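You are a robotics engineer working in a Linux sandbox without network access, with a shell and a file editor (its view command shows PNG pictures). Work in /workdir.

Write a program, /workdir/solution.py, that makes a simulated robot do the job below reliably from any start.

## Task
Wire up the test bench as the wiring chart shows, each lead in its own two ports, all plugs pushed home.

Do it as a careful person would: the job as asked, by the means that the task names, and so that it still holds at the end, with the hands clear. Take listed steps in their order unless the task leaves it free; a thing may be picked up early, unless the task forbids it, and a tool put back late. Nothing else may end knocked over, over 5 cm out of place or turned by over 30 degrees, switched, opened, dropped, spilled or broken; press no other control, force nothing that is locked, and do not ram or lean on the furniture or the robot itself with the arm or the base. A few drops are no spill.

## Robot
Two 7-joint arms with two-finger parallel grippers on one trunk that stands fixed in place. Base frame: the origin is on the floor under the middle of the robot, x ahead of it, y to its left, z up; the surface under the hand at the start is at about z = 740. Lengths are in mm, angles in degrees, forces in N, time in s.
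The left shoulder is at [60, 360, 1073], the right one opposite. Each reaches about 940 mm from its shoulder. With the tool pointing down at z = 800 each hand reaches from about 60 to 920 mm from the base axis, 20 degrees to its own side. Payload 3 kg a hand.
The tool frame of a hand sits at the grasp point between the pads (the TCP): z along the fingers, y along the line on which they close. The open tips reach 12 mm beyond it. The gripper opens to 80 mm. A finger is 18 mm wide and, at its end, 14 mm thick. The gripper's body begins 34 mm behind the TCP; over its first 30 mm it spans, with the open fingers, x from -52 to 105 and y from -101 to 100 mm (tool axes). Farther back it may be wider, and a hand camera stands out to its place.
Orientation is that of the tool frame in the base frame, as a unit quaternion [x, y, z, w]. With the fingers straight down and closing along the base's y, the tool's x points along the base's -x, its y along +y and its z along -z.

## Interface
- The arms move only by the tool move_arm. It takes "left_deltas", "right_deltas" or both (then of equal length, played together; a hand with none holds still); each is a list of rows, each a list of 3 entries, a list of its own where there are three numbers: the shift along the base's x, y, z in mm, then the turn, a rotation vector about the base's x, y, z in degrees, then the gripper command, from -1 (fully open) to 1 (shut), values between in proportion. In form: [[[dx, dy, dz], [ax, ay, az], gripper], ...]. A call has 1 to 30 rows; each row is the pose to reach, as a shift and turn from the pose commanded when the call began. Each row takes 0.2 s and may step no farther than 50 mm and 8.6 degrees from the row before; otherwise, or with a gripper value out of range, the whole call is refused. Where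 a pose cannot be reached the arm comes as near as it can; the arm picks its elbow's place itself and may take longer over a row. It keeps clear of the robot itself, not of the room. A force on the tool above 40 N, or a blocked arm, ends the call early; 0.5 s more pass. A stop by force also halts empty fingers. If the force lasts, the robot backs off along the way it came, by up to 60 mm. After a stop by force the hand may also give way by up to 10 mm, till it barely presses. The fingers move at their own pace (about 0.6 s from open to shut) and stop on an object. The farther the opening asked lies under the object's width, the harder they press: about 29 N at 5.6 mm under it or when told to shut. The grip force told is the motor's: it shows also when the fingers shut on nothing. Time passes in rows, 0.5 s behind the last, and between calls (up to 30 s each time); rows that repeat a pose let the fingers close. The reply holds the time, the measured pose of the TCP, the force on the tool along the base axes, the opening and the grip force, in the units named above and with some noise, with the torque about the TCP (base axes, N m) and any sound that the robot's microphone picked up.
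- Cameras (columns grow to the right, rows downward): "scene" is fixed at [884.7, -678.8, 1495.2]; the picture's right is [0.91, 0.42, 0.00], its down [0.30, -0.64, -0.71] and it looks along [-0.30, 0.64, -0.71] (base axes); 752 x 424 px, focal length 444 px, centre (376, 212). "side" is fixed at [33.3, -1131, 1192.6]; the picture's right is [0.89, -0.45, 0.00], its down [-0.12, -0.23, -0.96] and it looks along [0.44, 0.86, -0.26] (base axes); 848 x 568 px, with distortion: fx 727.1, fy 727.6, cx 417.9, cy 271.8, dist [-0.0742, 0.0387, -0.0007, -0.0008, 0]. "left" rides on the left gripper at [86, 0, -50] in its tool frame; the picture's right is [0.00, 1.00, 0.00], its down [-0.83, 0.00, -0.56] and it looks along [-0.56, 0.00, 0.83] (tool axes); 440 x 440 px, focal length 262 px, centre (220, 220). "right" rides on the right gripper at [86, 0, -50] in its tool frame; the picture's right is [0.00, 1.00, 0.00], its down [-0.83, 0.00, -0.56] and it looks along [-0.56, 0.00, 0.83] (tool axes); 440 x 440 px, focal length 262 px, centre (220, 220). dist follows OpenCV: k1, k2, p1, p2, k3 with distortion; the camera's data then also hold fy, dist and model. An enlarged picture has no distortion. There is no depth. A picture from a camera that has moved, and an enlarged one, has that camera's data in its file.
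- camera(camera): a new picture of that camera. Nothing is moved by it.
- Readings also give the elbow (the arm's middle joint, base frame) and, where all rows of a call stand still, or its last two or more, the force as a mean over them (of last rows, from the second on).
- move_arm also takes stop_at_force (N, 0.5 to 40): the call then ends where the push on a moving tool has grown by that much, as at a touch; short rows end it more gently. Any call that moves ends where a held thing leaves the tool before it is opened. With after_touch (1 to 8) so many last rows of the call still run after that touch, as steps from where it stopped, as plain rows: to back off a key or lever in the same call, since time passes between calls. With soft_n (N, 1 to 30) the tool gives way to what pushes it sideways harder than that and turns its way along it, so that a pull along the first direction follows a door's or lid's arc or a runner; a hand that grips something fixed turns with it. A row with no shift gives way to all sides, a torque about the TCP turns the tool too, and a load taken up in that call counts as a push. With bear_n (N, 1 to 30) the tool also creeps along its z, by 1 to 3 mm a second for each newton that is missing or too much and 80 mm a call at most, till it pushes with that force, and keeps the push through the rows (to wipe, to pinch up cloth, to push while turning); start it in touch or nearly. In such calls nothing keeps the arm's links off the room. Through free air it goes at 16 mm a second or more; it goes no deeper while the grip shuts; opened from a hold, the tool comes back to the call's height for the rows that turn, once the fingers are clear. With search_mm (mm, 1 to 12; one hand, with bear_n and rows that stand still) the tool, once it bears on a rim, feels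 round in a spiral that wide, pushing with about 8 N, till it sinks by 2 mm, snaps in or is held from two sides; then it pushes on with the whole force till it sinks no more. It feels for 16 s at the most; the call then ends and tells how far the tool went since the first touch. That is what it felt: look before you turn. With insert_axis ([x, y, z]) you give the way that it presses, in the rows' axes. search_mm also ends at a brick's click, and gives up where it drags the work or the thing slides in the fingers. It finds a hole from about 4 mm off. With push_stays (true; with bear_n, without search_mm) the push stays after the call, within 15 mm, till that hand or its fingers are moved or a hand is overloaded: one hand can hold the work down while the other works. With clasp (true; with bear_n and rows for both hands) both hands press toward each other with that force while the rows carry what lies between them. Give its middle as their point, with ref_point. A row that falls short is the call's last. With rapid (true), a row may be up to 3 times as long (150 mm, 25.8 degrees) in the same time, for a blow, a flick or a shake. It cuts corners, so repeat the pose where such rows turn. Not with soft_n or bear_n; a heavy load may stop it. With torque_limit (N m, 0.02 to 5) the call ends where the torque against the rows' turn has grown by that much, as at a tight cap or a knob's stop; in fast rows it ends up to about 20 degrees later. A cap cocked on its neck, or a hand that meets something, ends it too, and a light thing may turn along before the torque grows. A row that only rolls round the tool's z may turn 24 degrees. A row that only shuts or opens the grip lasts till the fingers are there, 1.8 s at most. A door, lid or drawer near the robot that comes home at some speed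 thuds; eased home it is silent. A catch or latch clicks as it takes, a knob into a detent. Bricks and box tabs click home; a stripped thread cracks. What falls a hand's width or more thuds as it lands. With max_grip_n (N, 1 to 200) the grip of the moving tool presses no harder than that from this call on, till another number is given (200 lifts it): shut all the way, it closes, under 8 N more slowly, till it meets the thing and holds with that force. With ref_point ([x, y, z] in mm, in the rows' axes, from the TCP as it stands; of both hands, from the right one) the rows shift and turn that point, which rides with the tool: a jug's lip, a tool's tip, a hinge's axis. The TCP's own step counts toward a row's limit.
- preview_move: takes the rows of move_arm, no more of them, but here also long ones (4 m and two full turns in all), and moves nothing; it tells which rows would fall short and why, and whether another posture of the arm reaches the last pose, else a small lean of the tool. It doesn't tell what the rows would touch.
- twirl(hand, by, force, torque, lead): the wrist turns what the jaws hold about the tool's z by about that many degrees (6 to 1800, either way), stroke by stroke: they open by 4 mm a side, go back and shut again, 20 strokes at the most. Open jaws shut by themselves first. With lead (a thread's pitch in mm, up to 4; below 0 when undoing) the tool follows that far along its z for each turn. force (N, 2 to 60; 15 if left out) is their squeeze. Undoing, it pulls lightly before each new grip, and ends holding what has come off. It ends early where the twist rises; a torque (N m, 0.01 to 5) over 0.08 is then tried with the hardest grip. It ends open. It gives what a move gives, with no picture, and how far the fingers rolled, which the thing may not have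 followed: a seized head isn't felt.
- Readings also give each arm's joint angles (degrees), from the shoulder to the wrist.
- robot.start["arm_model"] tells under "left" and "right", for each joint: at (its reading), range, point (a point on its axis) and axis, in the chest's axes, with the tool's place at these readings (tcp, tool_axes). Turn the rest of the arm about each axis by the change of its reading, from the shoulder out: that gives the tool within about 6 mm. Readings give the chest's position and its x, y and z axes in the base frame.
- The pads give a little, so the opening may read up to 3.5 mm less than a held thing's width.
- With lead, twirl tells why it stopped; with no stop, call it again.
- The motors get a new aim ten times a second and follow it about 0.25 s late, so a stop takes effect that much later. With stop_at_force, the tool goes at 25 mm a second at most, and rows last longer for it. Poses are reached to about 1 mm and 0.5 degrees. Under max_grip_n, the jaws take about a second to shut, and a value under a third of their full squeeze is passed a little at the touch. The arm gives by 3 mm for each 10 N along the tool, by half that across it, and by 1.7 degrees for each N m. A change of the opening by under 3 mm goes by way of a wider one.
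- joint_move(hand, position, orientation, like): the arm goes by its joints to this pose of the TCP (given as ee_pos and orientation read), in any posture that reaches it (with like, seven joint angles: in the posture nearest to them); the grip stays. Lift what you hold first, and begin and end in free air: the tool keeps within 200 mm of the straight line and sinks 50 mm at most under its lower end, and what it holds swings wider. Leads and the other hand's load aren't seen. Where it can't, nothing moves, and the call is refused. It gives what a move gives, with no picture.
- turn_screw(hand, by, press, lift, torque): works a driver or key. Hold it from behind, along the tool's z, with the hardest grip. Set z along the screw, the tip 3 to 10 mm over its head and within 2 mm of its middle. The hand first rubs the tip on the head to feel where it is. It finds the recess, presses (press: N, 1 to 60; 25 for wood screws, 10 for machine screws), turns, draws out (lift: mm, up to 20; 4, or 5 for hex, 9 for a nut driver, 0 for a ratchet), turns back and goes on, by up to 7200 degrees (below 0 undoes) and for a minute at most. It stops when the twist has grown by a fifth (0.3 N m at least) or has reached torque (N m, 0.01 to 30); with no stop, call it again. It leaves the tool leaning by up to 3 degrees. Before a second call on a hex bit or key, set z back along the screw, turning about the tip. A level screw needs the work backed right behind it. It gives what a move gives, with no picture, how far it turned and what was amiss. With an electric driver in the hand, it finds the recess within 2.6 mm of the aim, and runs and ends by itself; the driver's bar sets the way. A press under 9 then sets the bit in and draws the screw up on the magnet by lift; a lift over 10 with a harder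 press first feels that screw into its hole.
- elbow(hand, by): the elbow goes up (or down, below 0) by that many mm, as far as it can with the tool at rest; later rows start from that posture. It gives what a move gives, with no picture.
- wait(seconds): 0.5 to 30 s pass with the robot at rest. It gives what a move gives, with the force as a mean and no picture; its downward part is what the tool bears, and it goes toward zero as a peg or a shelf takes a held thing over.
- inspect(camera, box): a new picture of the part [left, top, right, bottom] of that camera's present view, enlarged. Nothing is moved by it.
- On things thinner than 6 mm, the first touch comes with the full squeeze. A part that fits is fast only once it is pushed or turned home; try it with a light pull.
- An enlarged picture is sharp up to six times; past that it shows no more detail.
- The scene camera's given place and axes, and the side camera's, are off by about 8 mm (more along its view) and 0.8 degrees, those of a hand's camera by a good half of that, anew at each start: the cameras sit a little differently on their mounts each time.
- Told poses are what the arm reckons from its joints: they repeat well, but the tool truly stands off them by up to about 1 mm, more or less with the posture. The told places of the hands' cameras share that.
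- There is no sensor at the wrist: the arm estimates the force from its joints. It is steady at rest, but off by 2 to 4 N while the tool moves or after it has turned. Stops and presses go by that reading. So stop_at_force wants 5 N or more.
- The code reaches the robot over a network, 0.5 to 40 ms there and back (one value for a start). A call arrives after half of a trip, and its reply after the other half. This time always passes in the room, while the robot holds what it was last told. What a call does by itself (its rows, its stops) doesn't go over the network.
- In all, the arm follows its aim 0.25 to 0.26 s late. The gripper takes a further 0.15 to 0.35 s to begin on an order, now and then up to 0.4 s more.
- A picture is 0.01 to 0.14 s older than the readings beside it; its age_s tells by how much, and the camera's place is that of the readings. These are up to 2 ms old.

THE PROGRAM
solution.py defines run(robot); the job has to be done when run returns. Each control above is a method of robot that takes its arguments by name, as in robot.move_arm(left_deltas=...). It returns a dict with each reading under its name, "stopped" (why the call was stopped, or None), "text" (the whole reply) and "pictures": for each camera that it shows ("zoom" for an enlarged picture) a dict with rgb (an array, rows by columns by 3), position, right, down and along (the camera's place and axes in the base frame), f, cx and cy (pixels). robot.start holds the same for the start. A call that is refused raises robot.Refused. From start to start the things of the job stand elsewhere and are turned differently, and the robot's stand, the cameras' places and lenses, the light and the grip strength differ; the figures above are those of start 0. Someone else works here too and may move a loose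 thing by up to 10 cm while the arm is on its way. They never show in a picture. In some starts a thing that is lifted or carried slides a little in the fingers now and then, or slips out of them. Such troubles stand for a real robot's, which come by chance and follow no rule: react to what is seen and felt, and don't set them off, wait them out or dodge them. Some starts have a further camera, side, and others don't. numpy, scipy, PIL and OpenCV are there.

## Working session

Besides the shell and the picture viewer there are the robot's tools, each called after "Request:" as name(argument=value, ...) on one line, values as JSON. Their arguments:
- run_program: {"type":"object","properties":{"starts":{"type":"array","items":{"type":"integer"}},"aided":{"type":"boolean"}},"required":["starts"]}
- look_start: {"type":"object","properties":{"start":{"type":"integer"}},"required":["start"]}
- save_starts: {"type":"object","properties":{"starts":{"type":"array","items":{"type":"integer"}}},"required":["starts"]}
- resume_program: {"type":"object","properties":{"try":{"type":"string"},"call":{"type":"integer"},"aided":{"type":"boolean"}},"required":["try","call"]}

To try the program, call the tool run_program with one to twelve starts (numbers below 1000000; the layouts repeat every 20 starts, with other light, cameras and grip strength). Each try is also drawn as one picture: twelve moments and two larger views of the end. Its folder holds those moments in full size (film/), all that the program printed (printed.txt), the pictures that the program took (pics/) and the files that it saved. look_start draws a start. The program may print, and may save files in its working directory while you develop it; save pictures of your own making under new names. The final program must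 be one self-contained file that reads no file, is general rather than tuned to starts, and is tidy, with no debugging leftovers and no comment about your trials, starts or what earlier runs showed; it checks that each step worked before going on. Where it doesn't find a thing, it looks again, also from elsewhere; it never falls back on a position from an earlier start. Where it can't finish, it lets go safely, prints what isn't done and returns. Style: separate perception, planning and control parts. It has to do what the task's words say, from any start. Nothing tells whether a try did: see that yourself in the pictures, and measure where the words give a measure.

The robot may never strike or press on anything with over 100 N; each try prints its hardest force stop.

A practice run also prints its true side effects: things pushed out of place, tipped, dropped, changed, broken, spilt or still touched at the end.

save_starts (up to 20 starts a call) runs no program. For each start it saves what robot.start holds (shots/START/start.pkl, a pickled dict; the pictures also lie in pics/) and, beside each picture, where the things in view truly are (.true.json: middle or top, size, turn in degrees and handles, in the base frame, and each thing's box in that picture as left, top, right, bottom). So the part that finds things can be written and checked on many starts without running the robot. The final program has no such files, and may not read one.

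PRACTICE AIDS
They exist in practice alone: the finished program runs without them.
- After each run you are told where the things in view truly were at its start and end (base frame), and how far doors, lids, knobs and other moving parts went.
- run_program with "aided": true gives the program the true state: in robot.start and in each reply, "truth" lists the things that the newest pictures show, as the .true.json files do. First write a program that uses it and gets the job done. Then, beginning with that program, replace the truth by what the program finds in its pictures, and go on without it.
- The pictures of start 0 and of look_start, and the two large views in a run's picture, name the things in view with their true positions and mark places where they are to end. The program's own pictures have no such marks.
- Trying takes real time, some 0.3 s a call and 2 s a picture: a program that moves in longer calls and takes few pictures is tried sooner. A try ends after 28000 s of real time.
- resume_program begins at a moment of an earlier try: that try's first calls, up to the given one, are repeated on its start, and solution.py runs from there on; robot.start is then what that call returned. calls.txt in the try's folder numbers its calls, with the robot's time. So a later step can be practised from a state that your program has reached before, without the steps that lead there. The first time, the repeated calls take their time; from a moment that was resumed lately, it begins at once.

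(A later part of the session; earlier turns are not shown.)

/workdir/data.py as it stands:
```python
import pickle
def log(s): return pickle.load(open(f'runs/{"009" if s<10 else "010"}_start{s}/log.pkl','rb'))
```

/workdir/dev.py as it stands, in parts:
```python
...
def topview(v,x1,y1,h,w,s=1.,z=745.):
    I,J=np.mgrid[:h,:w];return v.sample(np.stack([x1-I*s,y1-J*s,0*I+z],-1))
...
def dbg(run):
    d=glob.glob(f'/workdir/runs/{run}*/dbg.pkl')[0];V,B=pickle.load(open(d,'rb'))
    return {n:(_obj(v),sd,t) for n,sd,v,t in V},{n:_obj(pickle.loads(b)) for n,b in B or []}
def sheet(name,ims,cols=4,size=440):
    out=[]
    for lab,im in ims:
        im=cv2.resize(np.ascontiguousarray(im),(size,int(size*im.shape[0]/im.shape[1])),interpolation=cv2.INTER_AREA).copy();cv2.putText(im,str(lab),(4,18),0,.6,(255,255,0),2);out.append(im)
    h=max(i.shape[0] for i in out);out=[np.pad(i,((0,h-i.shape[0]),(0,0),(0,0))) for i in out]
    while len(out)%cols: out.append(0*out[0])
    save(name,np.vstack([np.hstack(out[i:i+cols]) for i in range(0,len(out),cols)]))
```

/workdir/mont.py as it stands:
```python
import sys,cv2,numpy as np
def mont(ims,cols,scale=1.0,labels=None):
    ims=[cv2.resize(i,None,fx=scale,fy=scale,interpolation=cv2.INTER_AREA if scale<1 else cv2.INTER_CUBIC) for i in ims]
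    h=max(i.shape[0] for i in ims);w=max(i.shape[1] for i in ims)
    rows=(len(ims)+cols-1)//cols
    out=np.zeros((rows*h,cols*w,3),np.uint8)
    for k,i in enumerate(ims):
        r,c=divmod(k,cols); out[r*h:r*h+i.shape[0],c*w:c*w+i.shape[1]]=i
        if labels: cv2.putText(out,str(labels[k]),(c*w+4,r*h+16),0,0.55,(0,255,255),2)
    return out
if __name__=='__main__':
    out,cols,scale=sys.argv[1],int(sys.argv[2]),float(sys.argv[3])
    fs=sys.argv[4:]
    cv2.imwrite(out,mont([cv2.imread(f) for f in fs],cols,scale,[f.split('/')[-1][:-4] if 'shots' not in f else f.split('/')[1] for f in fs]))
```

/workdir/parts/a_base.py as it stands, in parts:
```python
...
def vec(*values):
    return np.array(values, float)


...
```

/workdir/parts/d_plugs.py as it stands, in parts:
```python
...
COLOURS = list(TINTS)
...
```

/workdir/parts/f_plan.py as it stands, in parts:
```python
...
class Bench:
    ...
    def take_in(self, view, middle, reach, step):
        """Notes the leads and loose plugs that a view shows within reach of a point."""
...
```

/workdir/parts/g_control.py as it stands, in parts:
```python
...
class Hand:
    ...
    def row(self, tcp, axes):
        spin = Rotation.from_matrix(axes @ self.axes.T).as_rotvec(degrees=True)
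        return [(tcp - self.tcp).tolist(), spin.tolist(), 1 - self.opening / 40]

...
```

View /workdir/v/a.png

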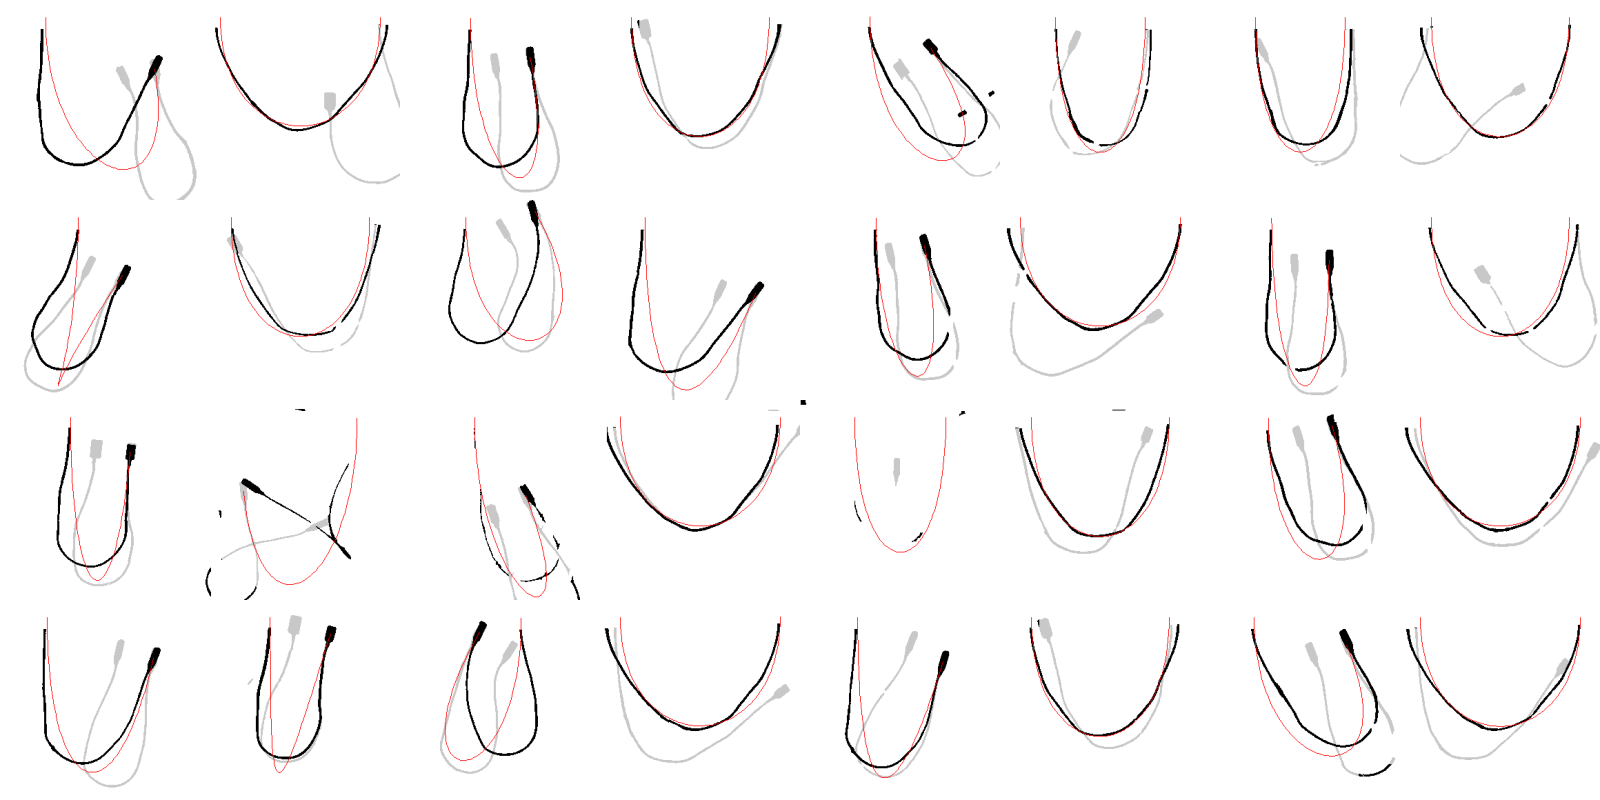

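```bash
cd /workdir && cat > t27.py <<'EOF'
exec(open('/workdir/dev.py').read())
from scipy.optimize import minimize
D=[d for d in pickle.load(open('curves.pkl','rb')) if len(d[3])>1100]
part=np.linspace(0,1,40)[:,None];W=np.hstack([w*part**k*(1-part)**(3-k) for k,w in enumerate((1,3,3,1))])
def curve(a,b,old,p,both):
    gap=b[1]-a[1];s=np.sign(gap)
    if both: y1=a[1]-s*p[0]+p[1]*gap;y2=b[1]+s*p[0]-p[1]*gap
    else:
        pull=p[5]*(old-(a[1]+b[1])/2)
        y1=a[1]-s*p[0]+p[1]*gap+pull*p[6];y2=b[1]+s*p[2]-p[3]*gap+pull
    L=p[4]*10;best=None
    xs=np.arange(60,420,6.)
    C=np.stack([np.broadcast_to(a[:2],(len(xs),2)),np.c_[-xs,0*xs+y1],np.c_[-xs,0*xs+y2],np.broadcast_to(b[:2],(len(xs),2))],1)
    cur=W@C;ln=np.linalg.norm(np.diff(cur,axis=1),axis=2).sum(1);x=np.interp(L,ln,xs)
    return W@np.array([a[:2],(-x,y1),(-x,y2),b[:2]])
for both in (1,0):
    S=[(e[0][0]-(15,0,0),e[1][0]-(15*both,0,0),old[old[:,0].argsort()[:150],1].mean(),cKDTree(obs[::3,:2])) for r,c,e,obs,y2,old in D if (e[1][1] is None)==both]
    def errs(p): return np.array([t.query(curve(a,b,o,p,both)[5:-2])[0] for a,b,o,t in S])
    for free in ((0,1,4),) if both else ((0,1,2,3,4),(0,1,2,3,4,5),(0,1,2,3,4,5,6)):
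        p0=np.array([30,.1,30,.3,43,0,1.]);sc=np.array([20,.2,20,.2,2,.2,.5])
        def f(q): p=p0.copy();p[list(free)]+=q*sc[list(free)];return p
        r=minimize(lambda q:np.minimum(errs(f(q)),35).mean(),np.zeros(len(free)),method='Powell',options=dict(xtol=.05,ftol=.005))
        print(both,len(S),f(r.x),r.fun,np.percentile(np.percentile(errs(f(r.x)),90,axis=1),[25,50,75,90]))
EOF
python3 t27.py
```

```text
1 71 [20.27  0.14 30.    0.3  43.06  0.    1.  ] 6.793410160096929 [ 7.02  9.7  13.05 25.29]
0 110 [157.27   0.73 121.3    1.14  42.51   0.     1.  ] 12.574683660853424 [10.21 18.45 29.   52.13]
0 110 [68.09  0.15 23.22  0.53 41.77  0.02  1.  ] 13.355359006049317 [15.97 23.12 31.01 48.76]
0 110 [67.52  0.15 23.49  0.53 41.78  0.01  1.55] 13.355029991580944 [15.65 23.15 31.31 48.67]
```

```bash
cd /workdir && cat > t27.py <<'EOF'
exec(open('/workdir/dev.py').read())
D=[d for d in pickle.load(open('curves.pkl','rb')) if len(d[3])>1100]
def elastica(a,b,both,L,rest,width,N=20):
    side=-np.sign(b[1]-a[1]);s=(np.arange(N)+.5)/N
    hair=side*np.pi*np.clip((s-.5)/width+.5,0,1)
    th=np.pi+hair;Dm=np.diff(np.eye(N),axis=0);K=Dm.T@Dm;K0=K.copy();K[0,0]+=4;g0=np.zeros(N);g0[0]=4*np.pi
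    if both: K[-1,-1]+=4;g0[-1]=4*(np.pi+side*np.pi)
    g0=g0+rest*K0@hair;l=L/N
    for _ in range(25):
        J=np.array([-np.sin(th),np.cos(th)]);miss=(b-a)[:2]/l-(np.cos(th).sum(),np.sin(th).sum())
        step=np.linalg.solve(np.block([[K+0.05*np.eye(N),J.T],[J,np.zeros((2,2))]]),np.r_[g0-K@th,miss])[:N]
        th=th+step*min(1,.4/np.abs(step).max())
    return a[:2]+np.r_[[[0,0]],np.cumsum(l*np.c_[np.cos(th),np.sin(th)],0)]
for both in (1,0):
    S=[(e[0][0]-(25,0,0),e[1][0]-(25*both,0,0),cKDTree(obs[::3,:2])) for r,c,e,obs,y2,old in D if (e[1][1] is None)==both]
    for L in (400,412) if both else (405,417,):
      for rest,width in ((0,.3),(.3,.3),(.5,.3),(.8,.3),(.5,.2),(.8,.4),(1,.3)):
        e=np.array([t.query(elastica(a,b,both,L,rest,width)[2:-1])[0] for a,b,t in S])
        print(both,L,rest,width,f'{np.minimum(e,35).mean():.1f}',np.percentile(np.percentile(e,90,axis=1),[25,50,75,90]))
EOF
python3 t27.py
```

```text
1 400 0 0.3 8.2 [10.95 11.84 13.26 23.22]
1 400 0.3 0.3 7.6 [ 8.49  9.5  11.49 20.29]
1 400 0.5 0.3 7.5 [ 8.29 10.18 11.92 22.34]
1 400 0.8 0.3 7.9 [10.87 13.13 14.96 24.81]
1 400 0.5 0.2 7.7 [10.53 12.24 14.52 25.14]
1 400 0.8 0.4 7.7 [ 8.53 10.65 11.82 20.7 ]
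1 400 1 0.3 8.5 [13.37 15.08 16.99 26.32]
1 412 0 0.3 7.4 [ 8.97 10.58 14.42 21.79]
1 412 0.3 0.3 6.8 [ 6.38  8.26 11.32 19.87]
1 412 0.5 0.3 6.7 [ 7.01  8.52 10.36 20.61]
1 412 0.8 0.3 7.2 [ 9.76 11.62 12.92 21.98]
1 412 0.5 0.2 7.1 [ 8.7   9.96 12.48 22.41]
1 412 0.8 0.4 6.8 [ 7.33  9.34 11.03 20.43]
1 412 1 0.3 7.8 [11.89 13.66 15.16 24.64]
0 405 0 0.3 12.3 [15.7  18.82 30.73 44.59]
0 405 0.3 0.3 10.0 [10.19 12.67 22.11 43.08]
0 405 0.5 0.3 9.9 [ 8.91 11.64 26.23 46.34]
0 405 0.8 0.3 12.0 [13.47 17.66 33.85 50.18]
0 405 0.5 0.2 10.8 [11.12 15.51 29.7  45.91]
0 405 0.8 0.4 10.3 [ 9.6  12.22 28.07 47.41]
0 405 1 0.3 13.9 [18.9  25.11 38.69 54.66]
0 417 0 0.3 12.3 [15.74 20.37 32.31 46.81]
0 417 0.3 0.3 9.6 [ 7.73 11.47 24.23 44.09]
0 417 0.5 0.3 9.1 [ 4.91 10.13 26.32 47.74]
0 417 0.8 0.3 11.3 [11.16 14.56 32.86 49.51]
0 417 0.5 0.2 10.0 [ 7.3  11.93 28.27 48.24]
0 417 0.8 0.4 9.5 [ 5.98  9.68 28.01 49.77]
0 417 1 0.3 13.3 [17.02 23.35 38.73 53.88]
```

```bash
cd /workdir && sed -n 268,279p runs/014_start24/calls.txt | tr '\n' ';'; echo; grep "^\[27[0-9] " runs/014_start24/log.txt | cut -c1-200; python3 - <<'EOF'
exec(open('/workdir/dev.py').read())
V,B=dbg('014_start24');print([k for k in V if 260<k<290]);v=V[271][0];print(v.tcp,v.tool,B[267].row)
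V,B=dbg('014_start28');print([k for k in V if 175<k<340])
sheet('a',[(n,V[n][0].rgb) for n in (168,182,184,197,212,214,241,244,268,270,283,335)],4,400)
EOF
```

```text
268 450.7 s move_arm;269 454.8 s joint_move;270 457.3 s move_arm;271 457.3 s inspect;272 460.1 s move_arm;273 462.0 s move_arm;274 463.1 s move_arm;275 464.4 s move_arm;276 467.8 s move_arm;277 469.5 s move_arm;278 470.6 s move_arm;279 471.7 s move_arm;
[271 t457] close_look red/a [749.7 378.4] 45 s0.90 true [750.0, 380.0, 746.0] yaw45 tilt90
[274 t463]   ~ move_arm stopped in row 1 (left hand): the force on the tool passed its limit at 40 N (the readings are from after the stop); the commanded pose is now the mea
[274 t463] close_on True cable plain tilt0 lead9.0 floor0.2 gap7 skew0 at [702.1 344.3] shut3.6
[276 t468]   ~ move_arm heard: pop
[267, 271, 282, 284, 286, 288]
[751.96 378.75 867.47] [[-0.95  0.   -0.31]
 [ 0.    1.   -0.  ]
 [ 0.31 -0.   -0.95]] Frame(origin=array([769.45, 100.08,   0.  ]), yaw=-0.12031009393538739)
[182, 184, 197, 199, 212, 214, 225, 228, 241, 244, 255, 257, 268, 270, 283, 288, 304, 306, 322, 326, 328, 330, 333, 335, 337, 339]
```

View /workdir/v/a.png

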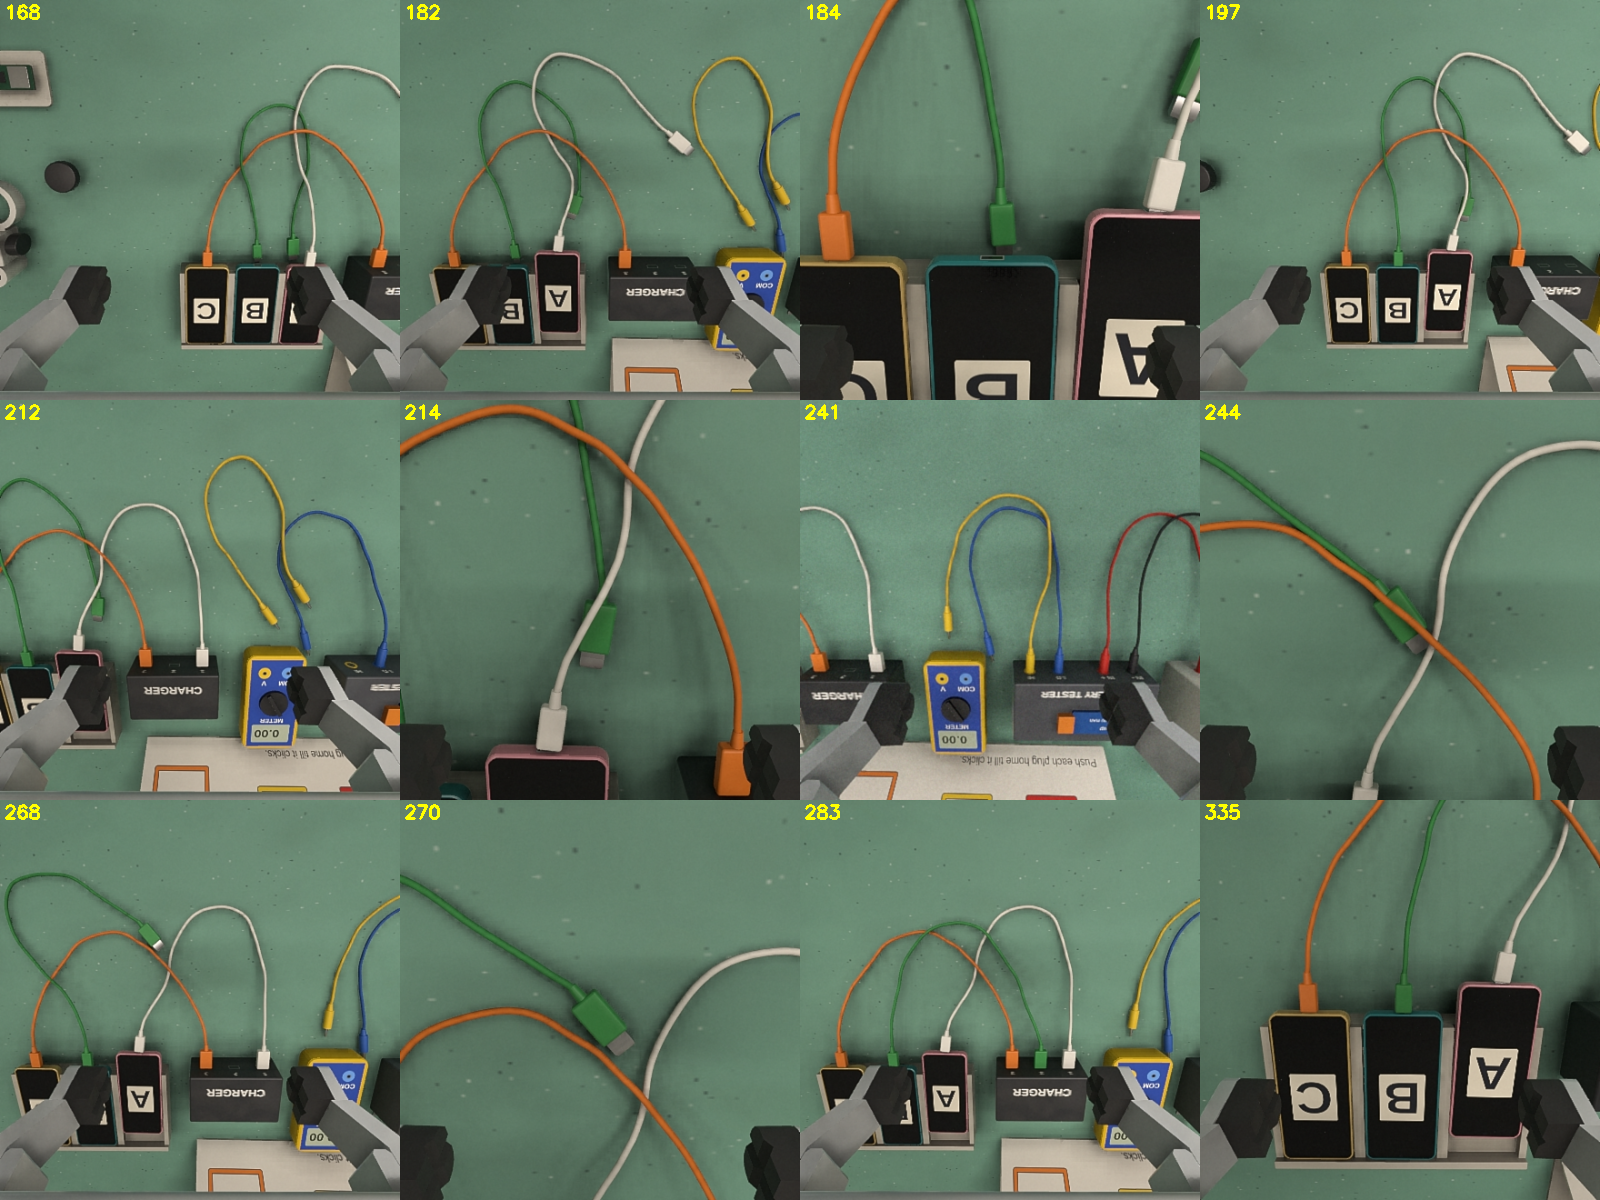

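```bash
cd /workdir && cat > t28.py <<'EOF'
exec(open('/workdir/dev.py').read())
ims=[]
PAL=dict(black=(0,0,0),red=(255,0,0),blue=(0,0,255),yellow=(220,200,0),white=(170,170,170),green=(0,170,0),orange=(255,128,0))
for r in sys.argv[1:]:
    V,B=dbg(r);n=sorted(B)[4];b=B[n];v=V[n][0]
    b.leads={c:np.zeros((0,3)) for c in COLOURS}
    b.take_in(v,vec(b.row.origin[0]-120,v.eye[1],740),vec(210,270),1.)
    x1,y1=b.row.origin[0]+15,v.eye[1]+200
    im=topview(v,x1,y1,300,400).copy();m=np.full_like(im,255)
    for c,P in b.leads.items():
        u=np.c_[x1-P[:,0],y1-P[:,1]].round().astype(int);u=u[(u>=0).all(1)&(u[:,0]<300)&(u[:,1]<400)];m[u[:,0],u[:,1]]=PAL[c]
    ims+=[(r[4:],im),('',m)]
sheet('a',ims,4,400)
EOF
python3 t28.py 014_start22 014_start23 014_start24 014_start25 014_start26 014_start28 014_start31 014_start35
```

```text
(no output)
```

View /workdir/v/a.png

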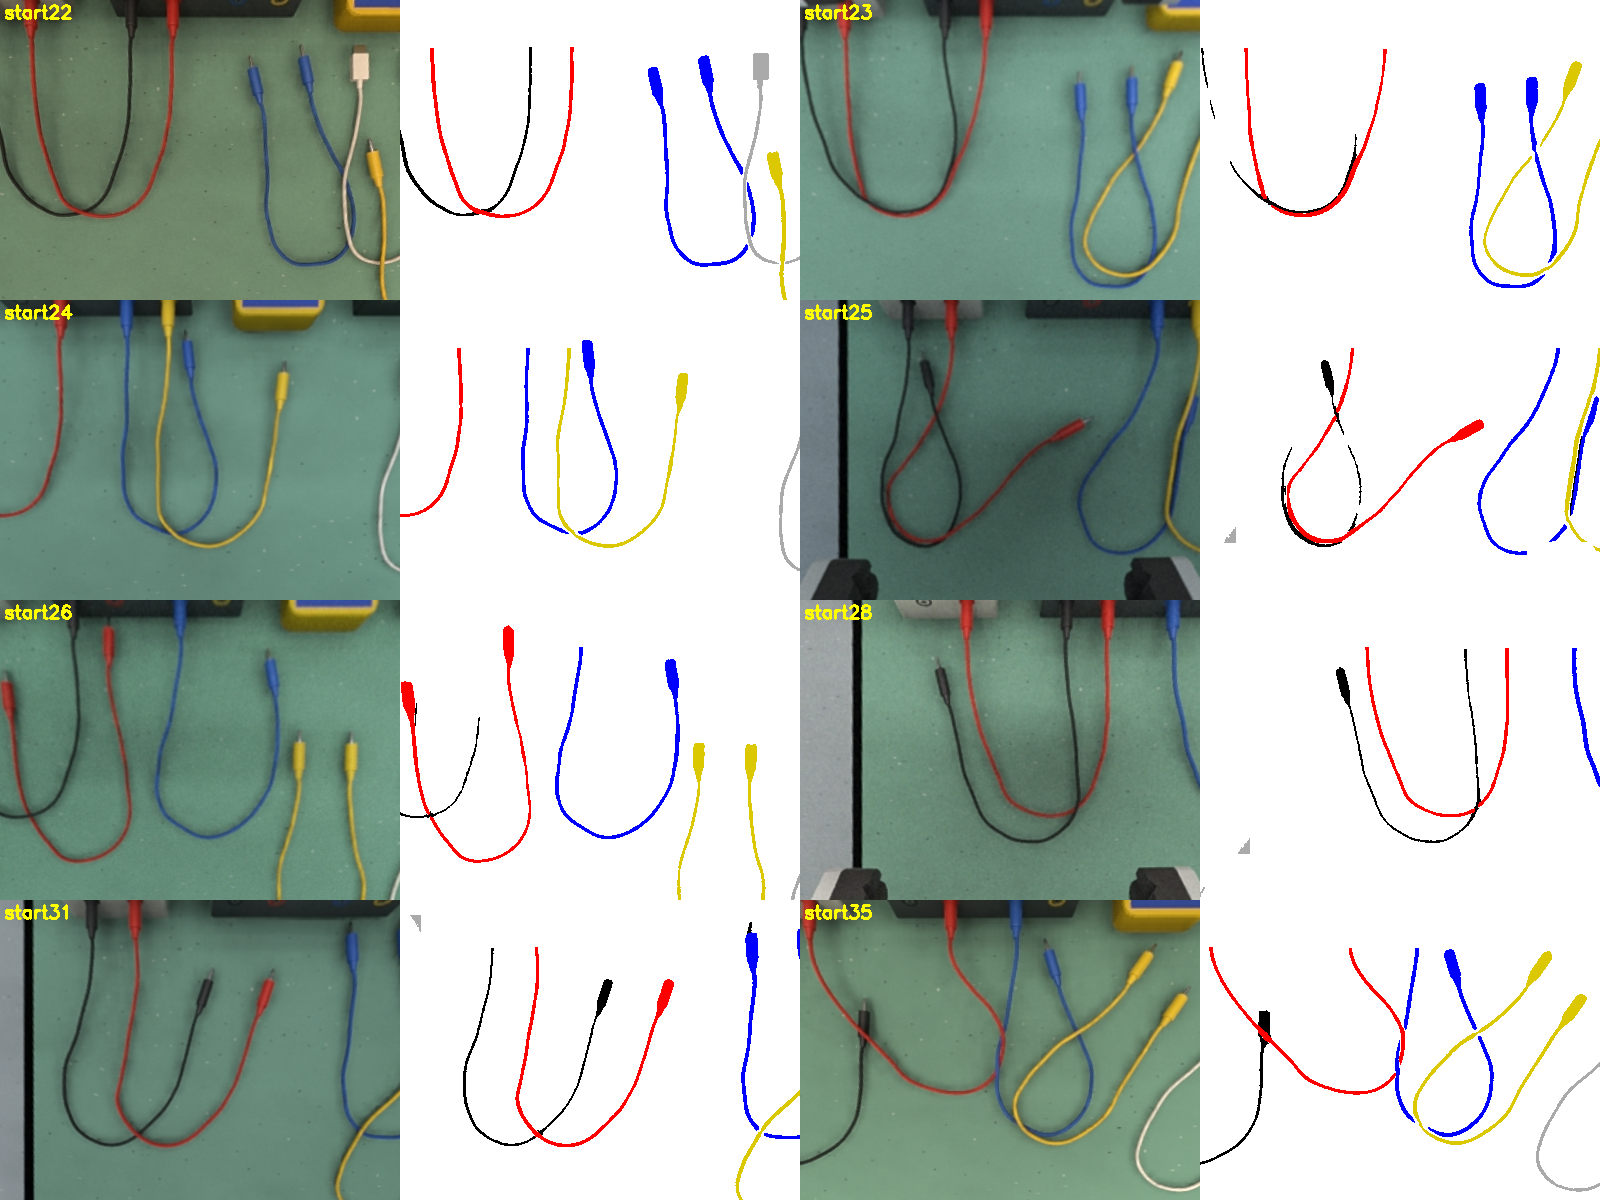

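```bash
cd /workdir && wc -l parts/*.py && cat parts/a_base.py parts/b_calib.py
```

```text
  110 parts/a_base.py
   81 parts/b_calib.py
  167 parts/c_bench.py
  290 parts/d_plugs.py
   52 parts/e_chart.py
  459 parts/f_plan.py
  144 parts/g_control.py
  309 parts/h_job.py
 1612 total
"""Wires the test bench as its chart shows.

Perception: each hand camera is calibrated on its own finger pads, then finds the devices, the
chart and the plugs. Planning: picks the next plug and a grasp that clears the bench. Control:
grasps, carries and presses each plug home, and checks every step.
Lengths are in mm, angles in degrees, all in the base frame unless named otherwise.
"""
import functools
import itertools
from dataclasses import dataclass, field, replace

import cv2
import numpy as np
from scipy import ndimage
from scipy.optimize import least_squares, linear_sum_assignment
from scipy.sparse import csgraph
from scipy.spatial import cKDTree, distance_matrix
from scipy.spatial.transform import Rotation

# ----------------------------------------------------------------------------------------------
# Geometry
# ----------------------------------------------------------------------------------------------

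TABLE = 740.0
UP = np.array([0.0, 0.0, 1.0])
CAMERA_AT = np.array([86.0, 0.0, -50.0])
CAMERA_AXES = np.array([[0.0, 1.0, 0.0], [-0.8269, 0.0, -0.5623], [-0.5623, 0.0, 0.8269]]).T


def vec(*values):
    return np.array(values, float)


def turn(axis, degrees):
    return Rotation.from_euler(axis, degrees, degrees=True).as_matrix()


def heading(yaw):
    return vec(np.cos(np.radians(yaw)), np.sin(np.radians(yaw)), 0.0)


def bearing(direction):
    return float(np.degrees(np.arctan2(direction[1], direction[0])))


def wrap(degrees):
    return (degrees + 180.0) % 360.0 - 180.0


def tool_axes(yaw=0.0, tilt=0.0, flipped=False):
    """Fingers down, leaning forward by tilt; flipped puts the camera on the far side."""
    down = np.diag([1.0, -1.0, -1.0] if flipped else [-1.0, 1.0, -1.0])
    return turn("z", yaw) @ turn("y", -tilt) @ down


def between(first, last, parts):
    """The poses, each (place, axes), at these parts of the way from one pose to another."""
    spin = Rotation.from_matrix(last[1] @ first[1].T).as_rotvec()
    return [(first[0] + part * (last[0] - first[0]), Rotation.from_rotvec(part * spin).as_matrix() @ first[1])
            for part in parts]


def corners(low, high):
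    return np.array(list(itertools.product(*zip(low, high))), float)


@dataclass
class View:
    """A picture, its camera's pose, and the pose and opening of the hand that took it."""
    rgb: np.ndarray
    f: float
    centre: np.ndarray
    eye: np.ndarray
    axes: np.ndarray
    tcp: np.ndarray
    tool: np.ndarray
    width: float

    def project(self, points):
        local = (np.asarray(points, float) - self.eye) @ self.axes
        return self.centre + self.f * local[..., :2] / np.maximum(local[..., 2:], 1.0)

    def sample(self, points, image=None):
        """Values of the picture (or of an image of its size) at a grid of points; 0 outside."""
        image = self.rgb if image is None else image
        pixels = self.project(points).astype(np.float32)
        return cv2.remap(image, pixels, None, cv2.INTER_LINEAR)


def make_view(picture, width, mount=np.zeros(6), shift=np.zeros(3)):
    """Corrects the told camera pose by the mount's error (tool mm, camera degrees)."""
    told = np.array([picture["right"], picture["down"], picture["along"]], float).T
    tool = Rotation.from_matrix(told @ CAMERA_AXES.T).as_matrix()
    tcp = np.array(picture["position"], float) - tool @ CAMERA_AT - shift
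    axes = tool @ CAMERA_AXES @ Rotation.from_rotvec(mount[3:6], degrees=True).as_matrix()
    return View(np.ascontiguousarray(picture["rgb"]), picture["f"],
                vec(picture["cx"], picture["cy"]) - 0.5, tcp + tool @ (CAMERA_AT + mount[:3]),
                axes, tcp, tool, width)


def pick(image, pixels):
    """Bilinear values of a one-channel image at pixel positions of any shape."""
    return ndimage.map_coordinates(image, [pixels[..., 1], pixels[..., 0]], order=1, mode="nearest")


def correlate(image, kernels):
    """Each kernel's answer at each place where it lies wholly inside the image."""
    windows = np.lib.stride_tricks.sliding_window_view(image.astype(np.float32), kernels.shape[1:])
    return np.tensordot(kernels.astype(np.float32), windows, axes=((1, 2), (2, 3)))


# ----------------------------------------------------------------------------------------------
# Perception: a hand camera's place on its mount, from the outlines of the black finger pads
# ----------------------------------------------------------------------------------------------

# Each edge of a pad: its two ends (y counted from the pad's face) and its outward direction.
PAD_EDGES = np.array([
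    [[-8.42, 2.5, -5.63], [-8.42, 7.0, -5.75], [-0.6, 0.0, -0.8]],
    [[8.42, 2.5, 9.97], [8.42, 8.0, 10.09], [0.6, 0.0, 0.8]],
    [[8.77, 9.44, -3.27], [8.73, 9.43, 8.73], [0.0, 1.0, 0.0]],
    [[-6.47, 8.02, -5.92], [6.98, 8.05, -5.88], [0.0, 1.0, 0.0]]])
PAD_RANGE = 95.0


def pad_outline(width, count):
    """Points on the pads' edges, with each edge's direction and outward side (tool frame)."""
    points, along, outward = [], [], []
    for side, (first, last, out) in itertools.product((-1, 1), PAD_EDGES):
        mirror = vec(1, side, 1)
        points += list((np.linspace(first, last, count) + vec(0, width / 2, 0)) * mirror)
        along += [(last - first) * mirror] * count
        outward += [out * mirror] * count
    return np.array(points), np.array(along), np.array(outward)


def project_tool(picture, points, mount):
    axes = CAMERA_AXES @ Rotation.from_rotvec(mount[3:6], degrees=True).as_matrix()
    local = (points - CAMERA_AT - mount[:3]) @ axes
    return vec(picture["cx"], picture["cy"]) - 0.5 + picture["f"] * local[..., :2] / local[..., 2:]


def smooth_grey(picture):
    return cv2.GaussianBlur(picture["rgb"].astype(np.float32).mean(2), (0, 0), 0.8)


def rough_mount(shots):
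    """The camera shift, on a grid, that puts the pads' outline on dark-to-bright steps."""
    steps = np.arange(-22.5, 22.6, 1.5)
    shifts = np.array(list(itertools.product(steps, steps[6:-6], steps)))[:, None]
    score = -(shifts[:, 0] ** 2).sum(1) / 2500
    for picture, width in shots:
        points, _, outward = pad_outline(width, 3)
        level = np.log(smooth_grey(picture) + 10)
        inner, outer = (pick(level, project_tool(picture, points + gap * outward - shifts, np.zeros(6)))
                        for gap in (-1.4, 1.4))
        score += np.clip(outer - inner, -0.5, 0.5).mean(1) - 0.3 * inner.mean(1)
    return np.r_[shifts[score.argmax(), 0], 0, 0, 0]


def find_pad_edges(picture, width, mount, reach):
    """Outline points with the pixels where their edges truly lie, and the edges' normals."""
    points, along, outward = pad_outline(width, 10)
    pixels = project_tool(picture, points, mount)
    tangent = project_tool(picture, points + 0.01 * along, mount) - pixels
    normal = tangent[:, ::-1] * vec(-1, 1) / np.linalg.norm(tangent, axis=1)[:, None]
    normal *= np.sign(((project_tool(picture, points + outward, mount) - pixels) * normal).sum(1))[:, None]
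    span = reach * picture["f"] / PAD_RANGE + 1
    offsets = np.arange(-span, span, 0.1)
    profile = pick(smooth_grey(picture), pixels[:, None] + offsets[:, None] * normal[:, None])
    slope = ndimage.gaussian_filter1d(profile, 10, axis=1, order=1, mode="nearest")
    best = slope.argmax(1)
    seen = ((slope.max(1) > 0.24) & (best > 2) & (best < len(offsets) - 3)
            & (pixels > 3).all(1) & (pixels < picture["rgb"].shape[0] - 4).all(1))
    return points[seen], (pixels + offsets[best, None] * normal)[seen], normal[seen]


def fit_mount(shots):
    """The mount's error from (picture, opening) pairs, or None if the pads don't fit."""
    def misfit(state, edges):
        return np.concatenate([
            (((project_tool(picture, points, state) - pixels) * normal).sum(1) - state[6])
            * PAD_RANGE / picture["f"] for (picture, _), (points, pixels, normal) in zip(shots, edges)])

    state = np.r_[rough_mount(shots), 0.3]
    spread = vec(6, 4, 6, 0.3, 0.3, 0.3, 1)
    for reach in (2.0, 1.2, 0.8):
        edges = [find_pad_edges(picture, width, state, reach) for picture, width in shots]
        state = least_squares(lambda s: np.r_[misfit(s, edges) / 0.1, s / spread], state, loss="soft_l1").x
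    fitting = (np.abs(misfit(state, edges)) < 0.2).sum()
    return state[:6] if fitting > 48 * len(shots) else None
```

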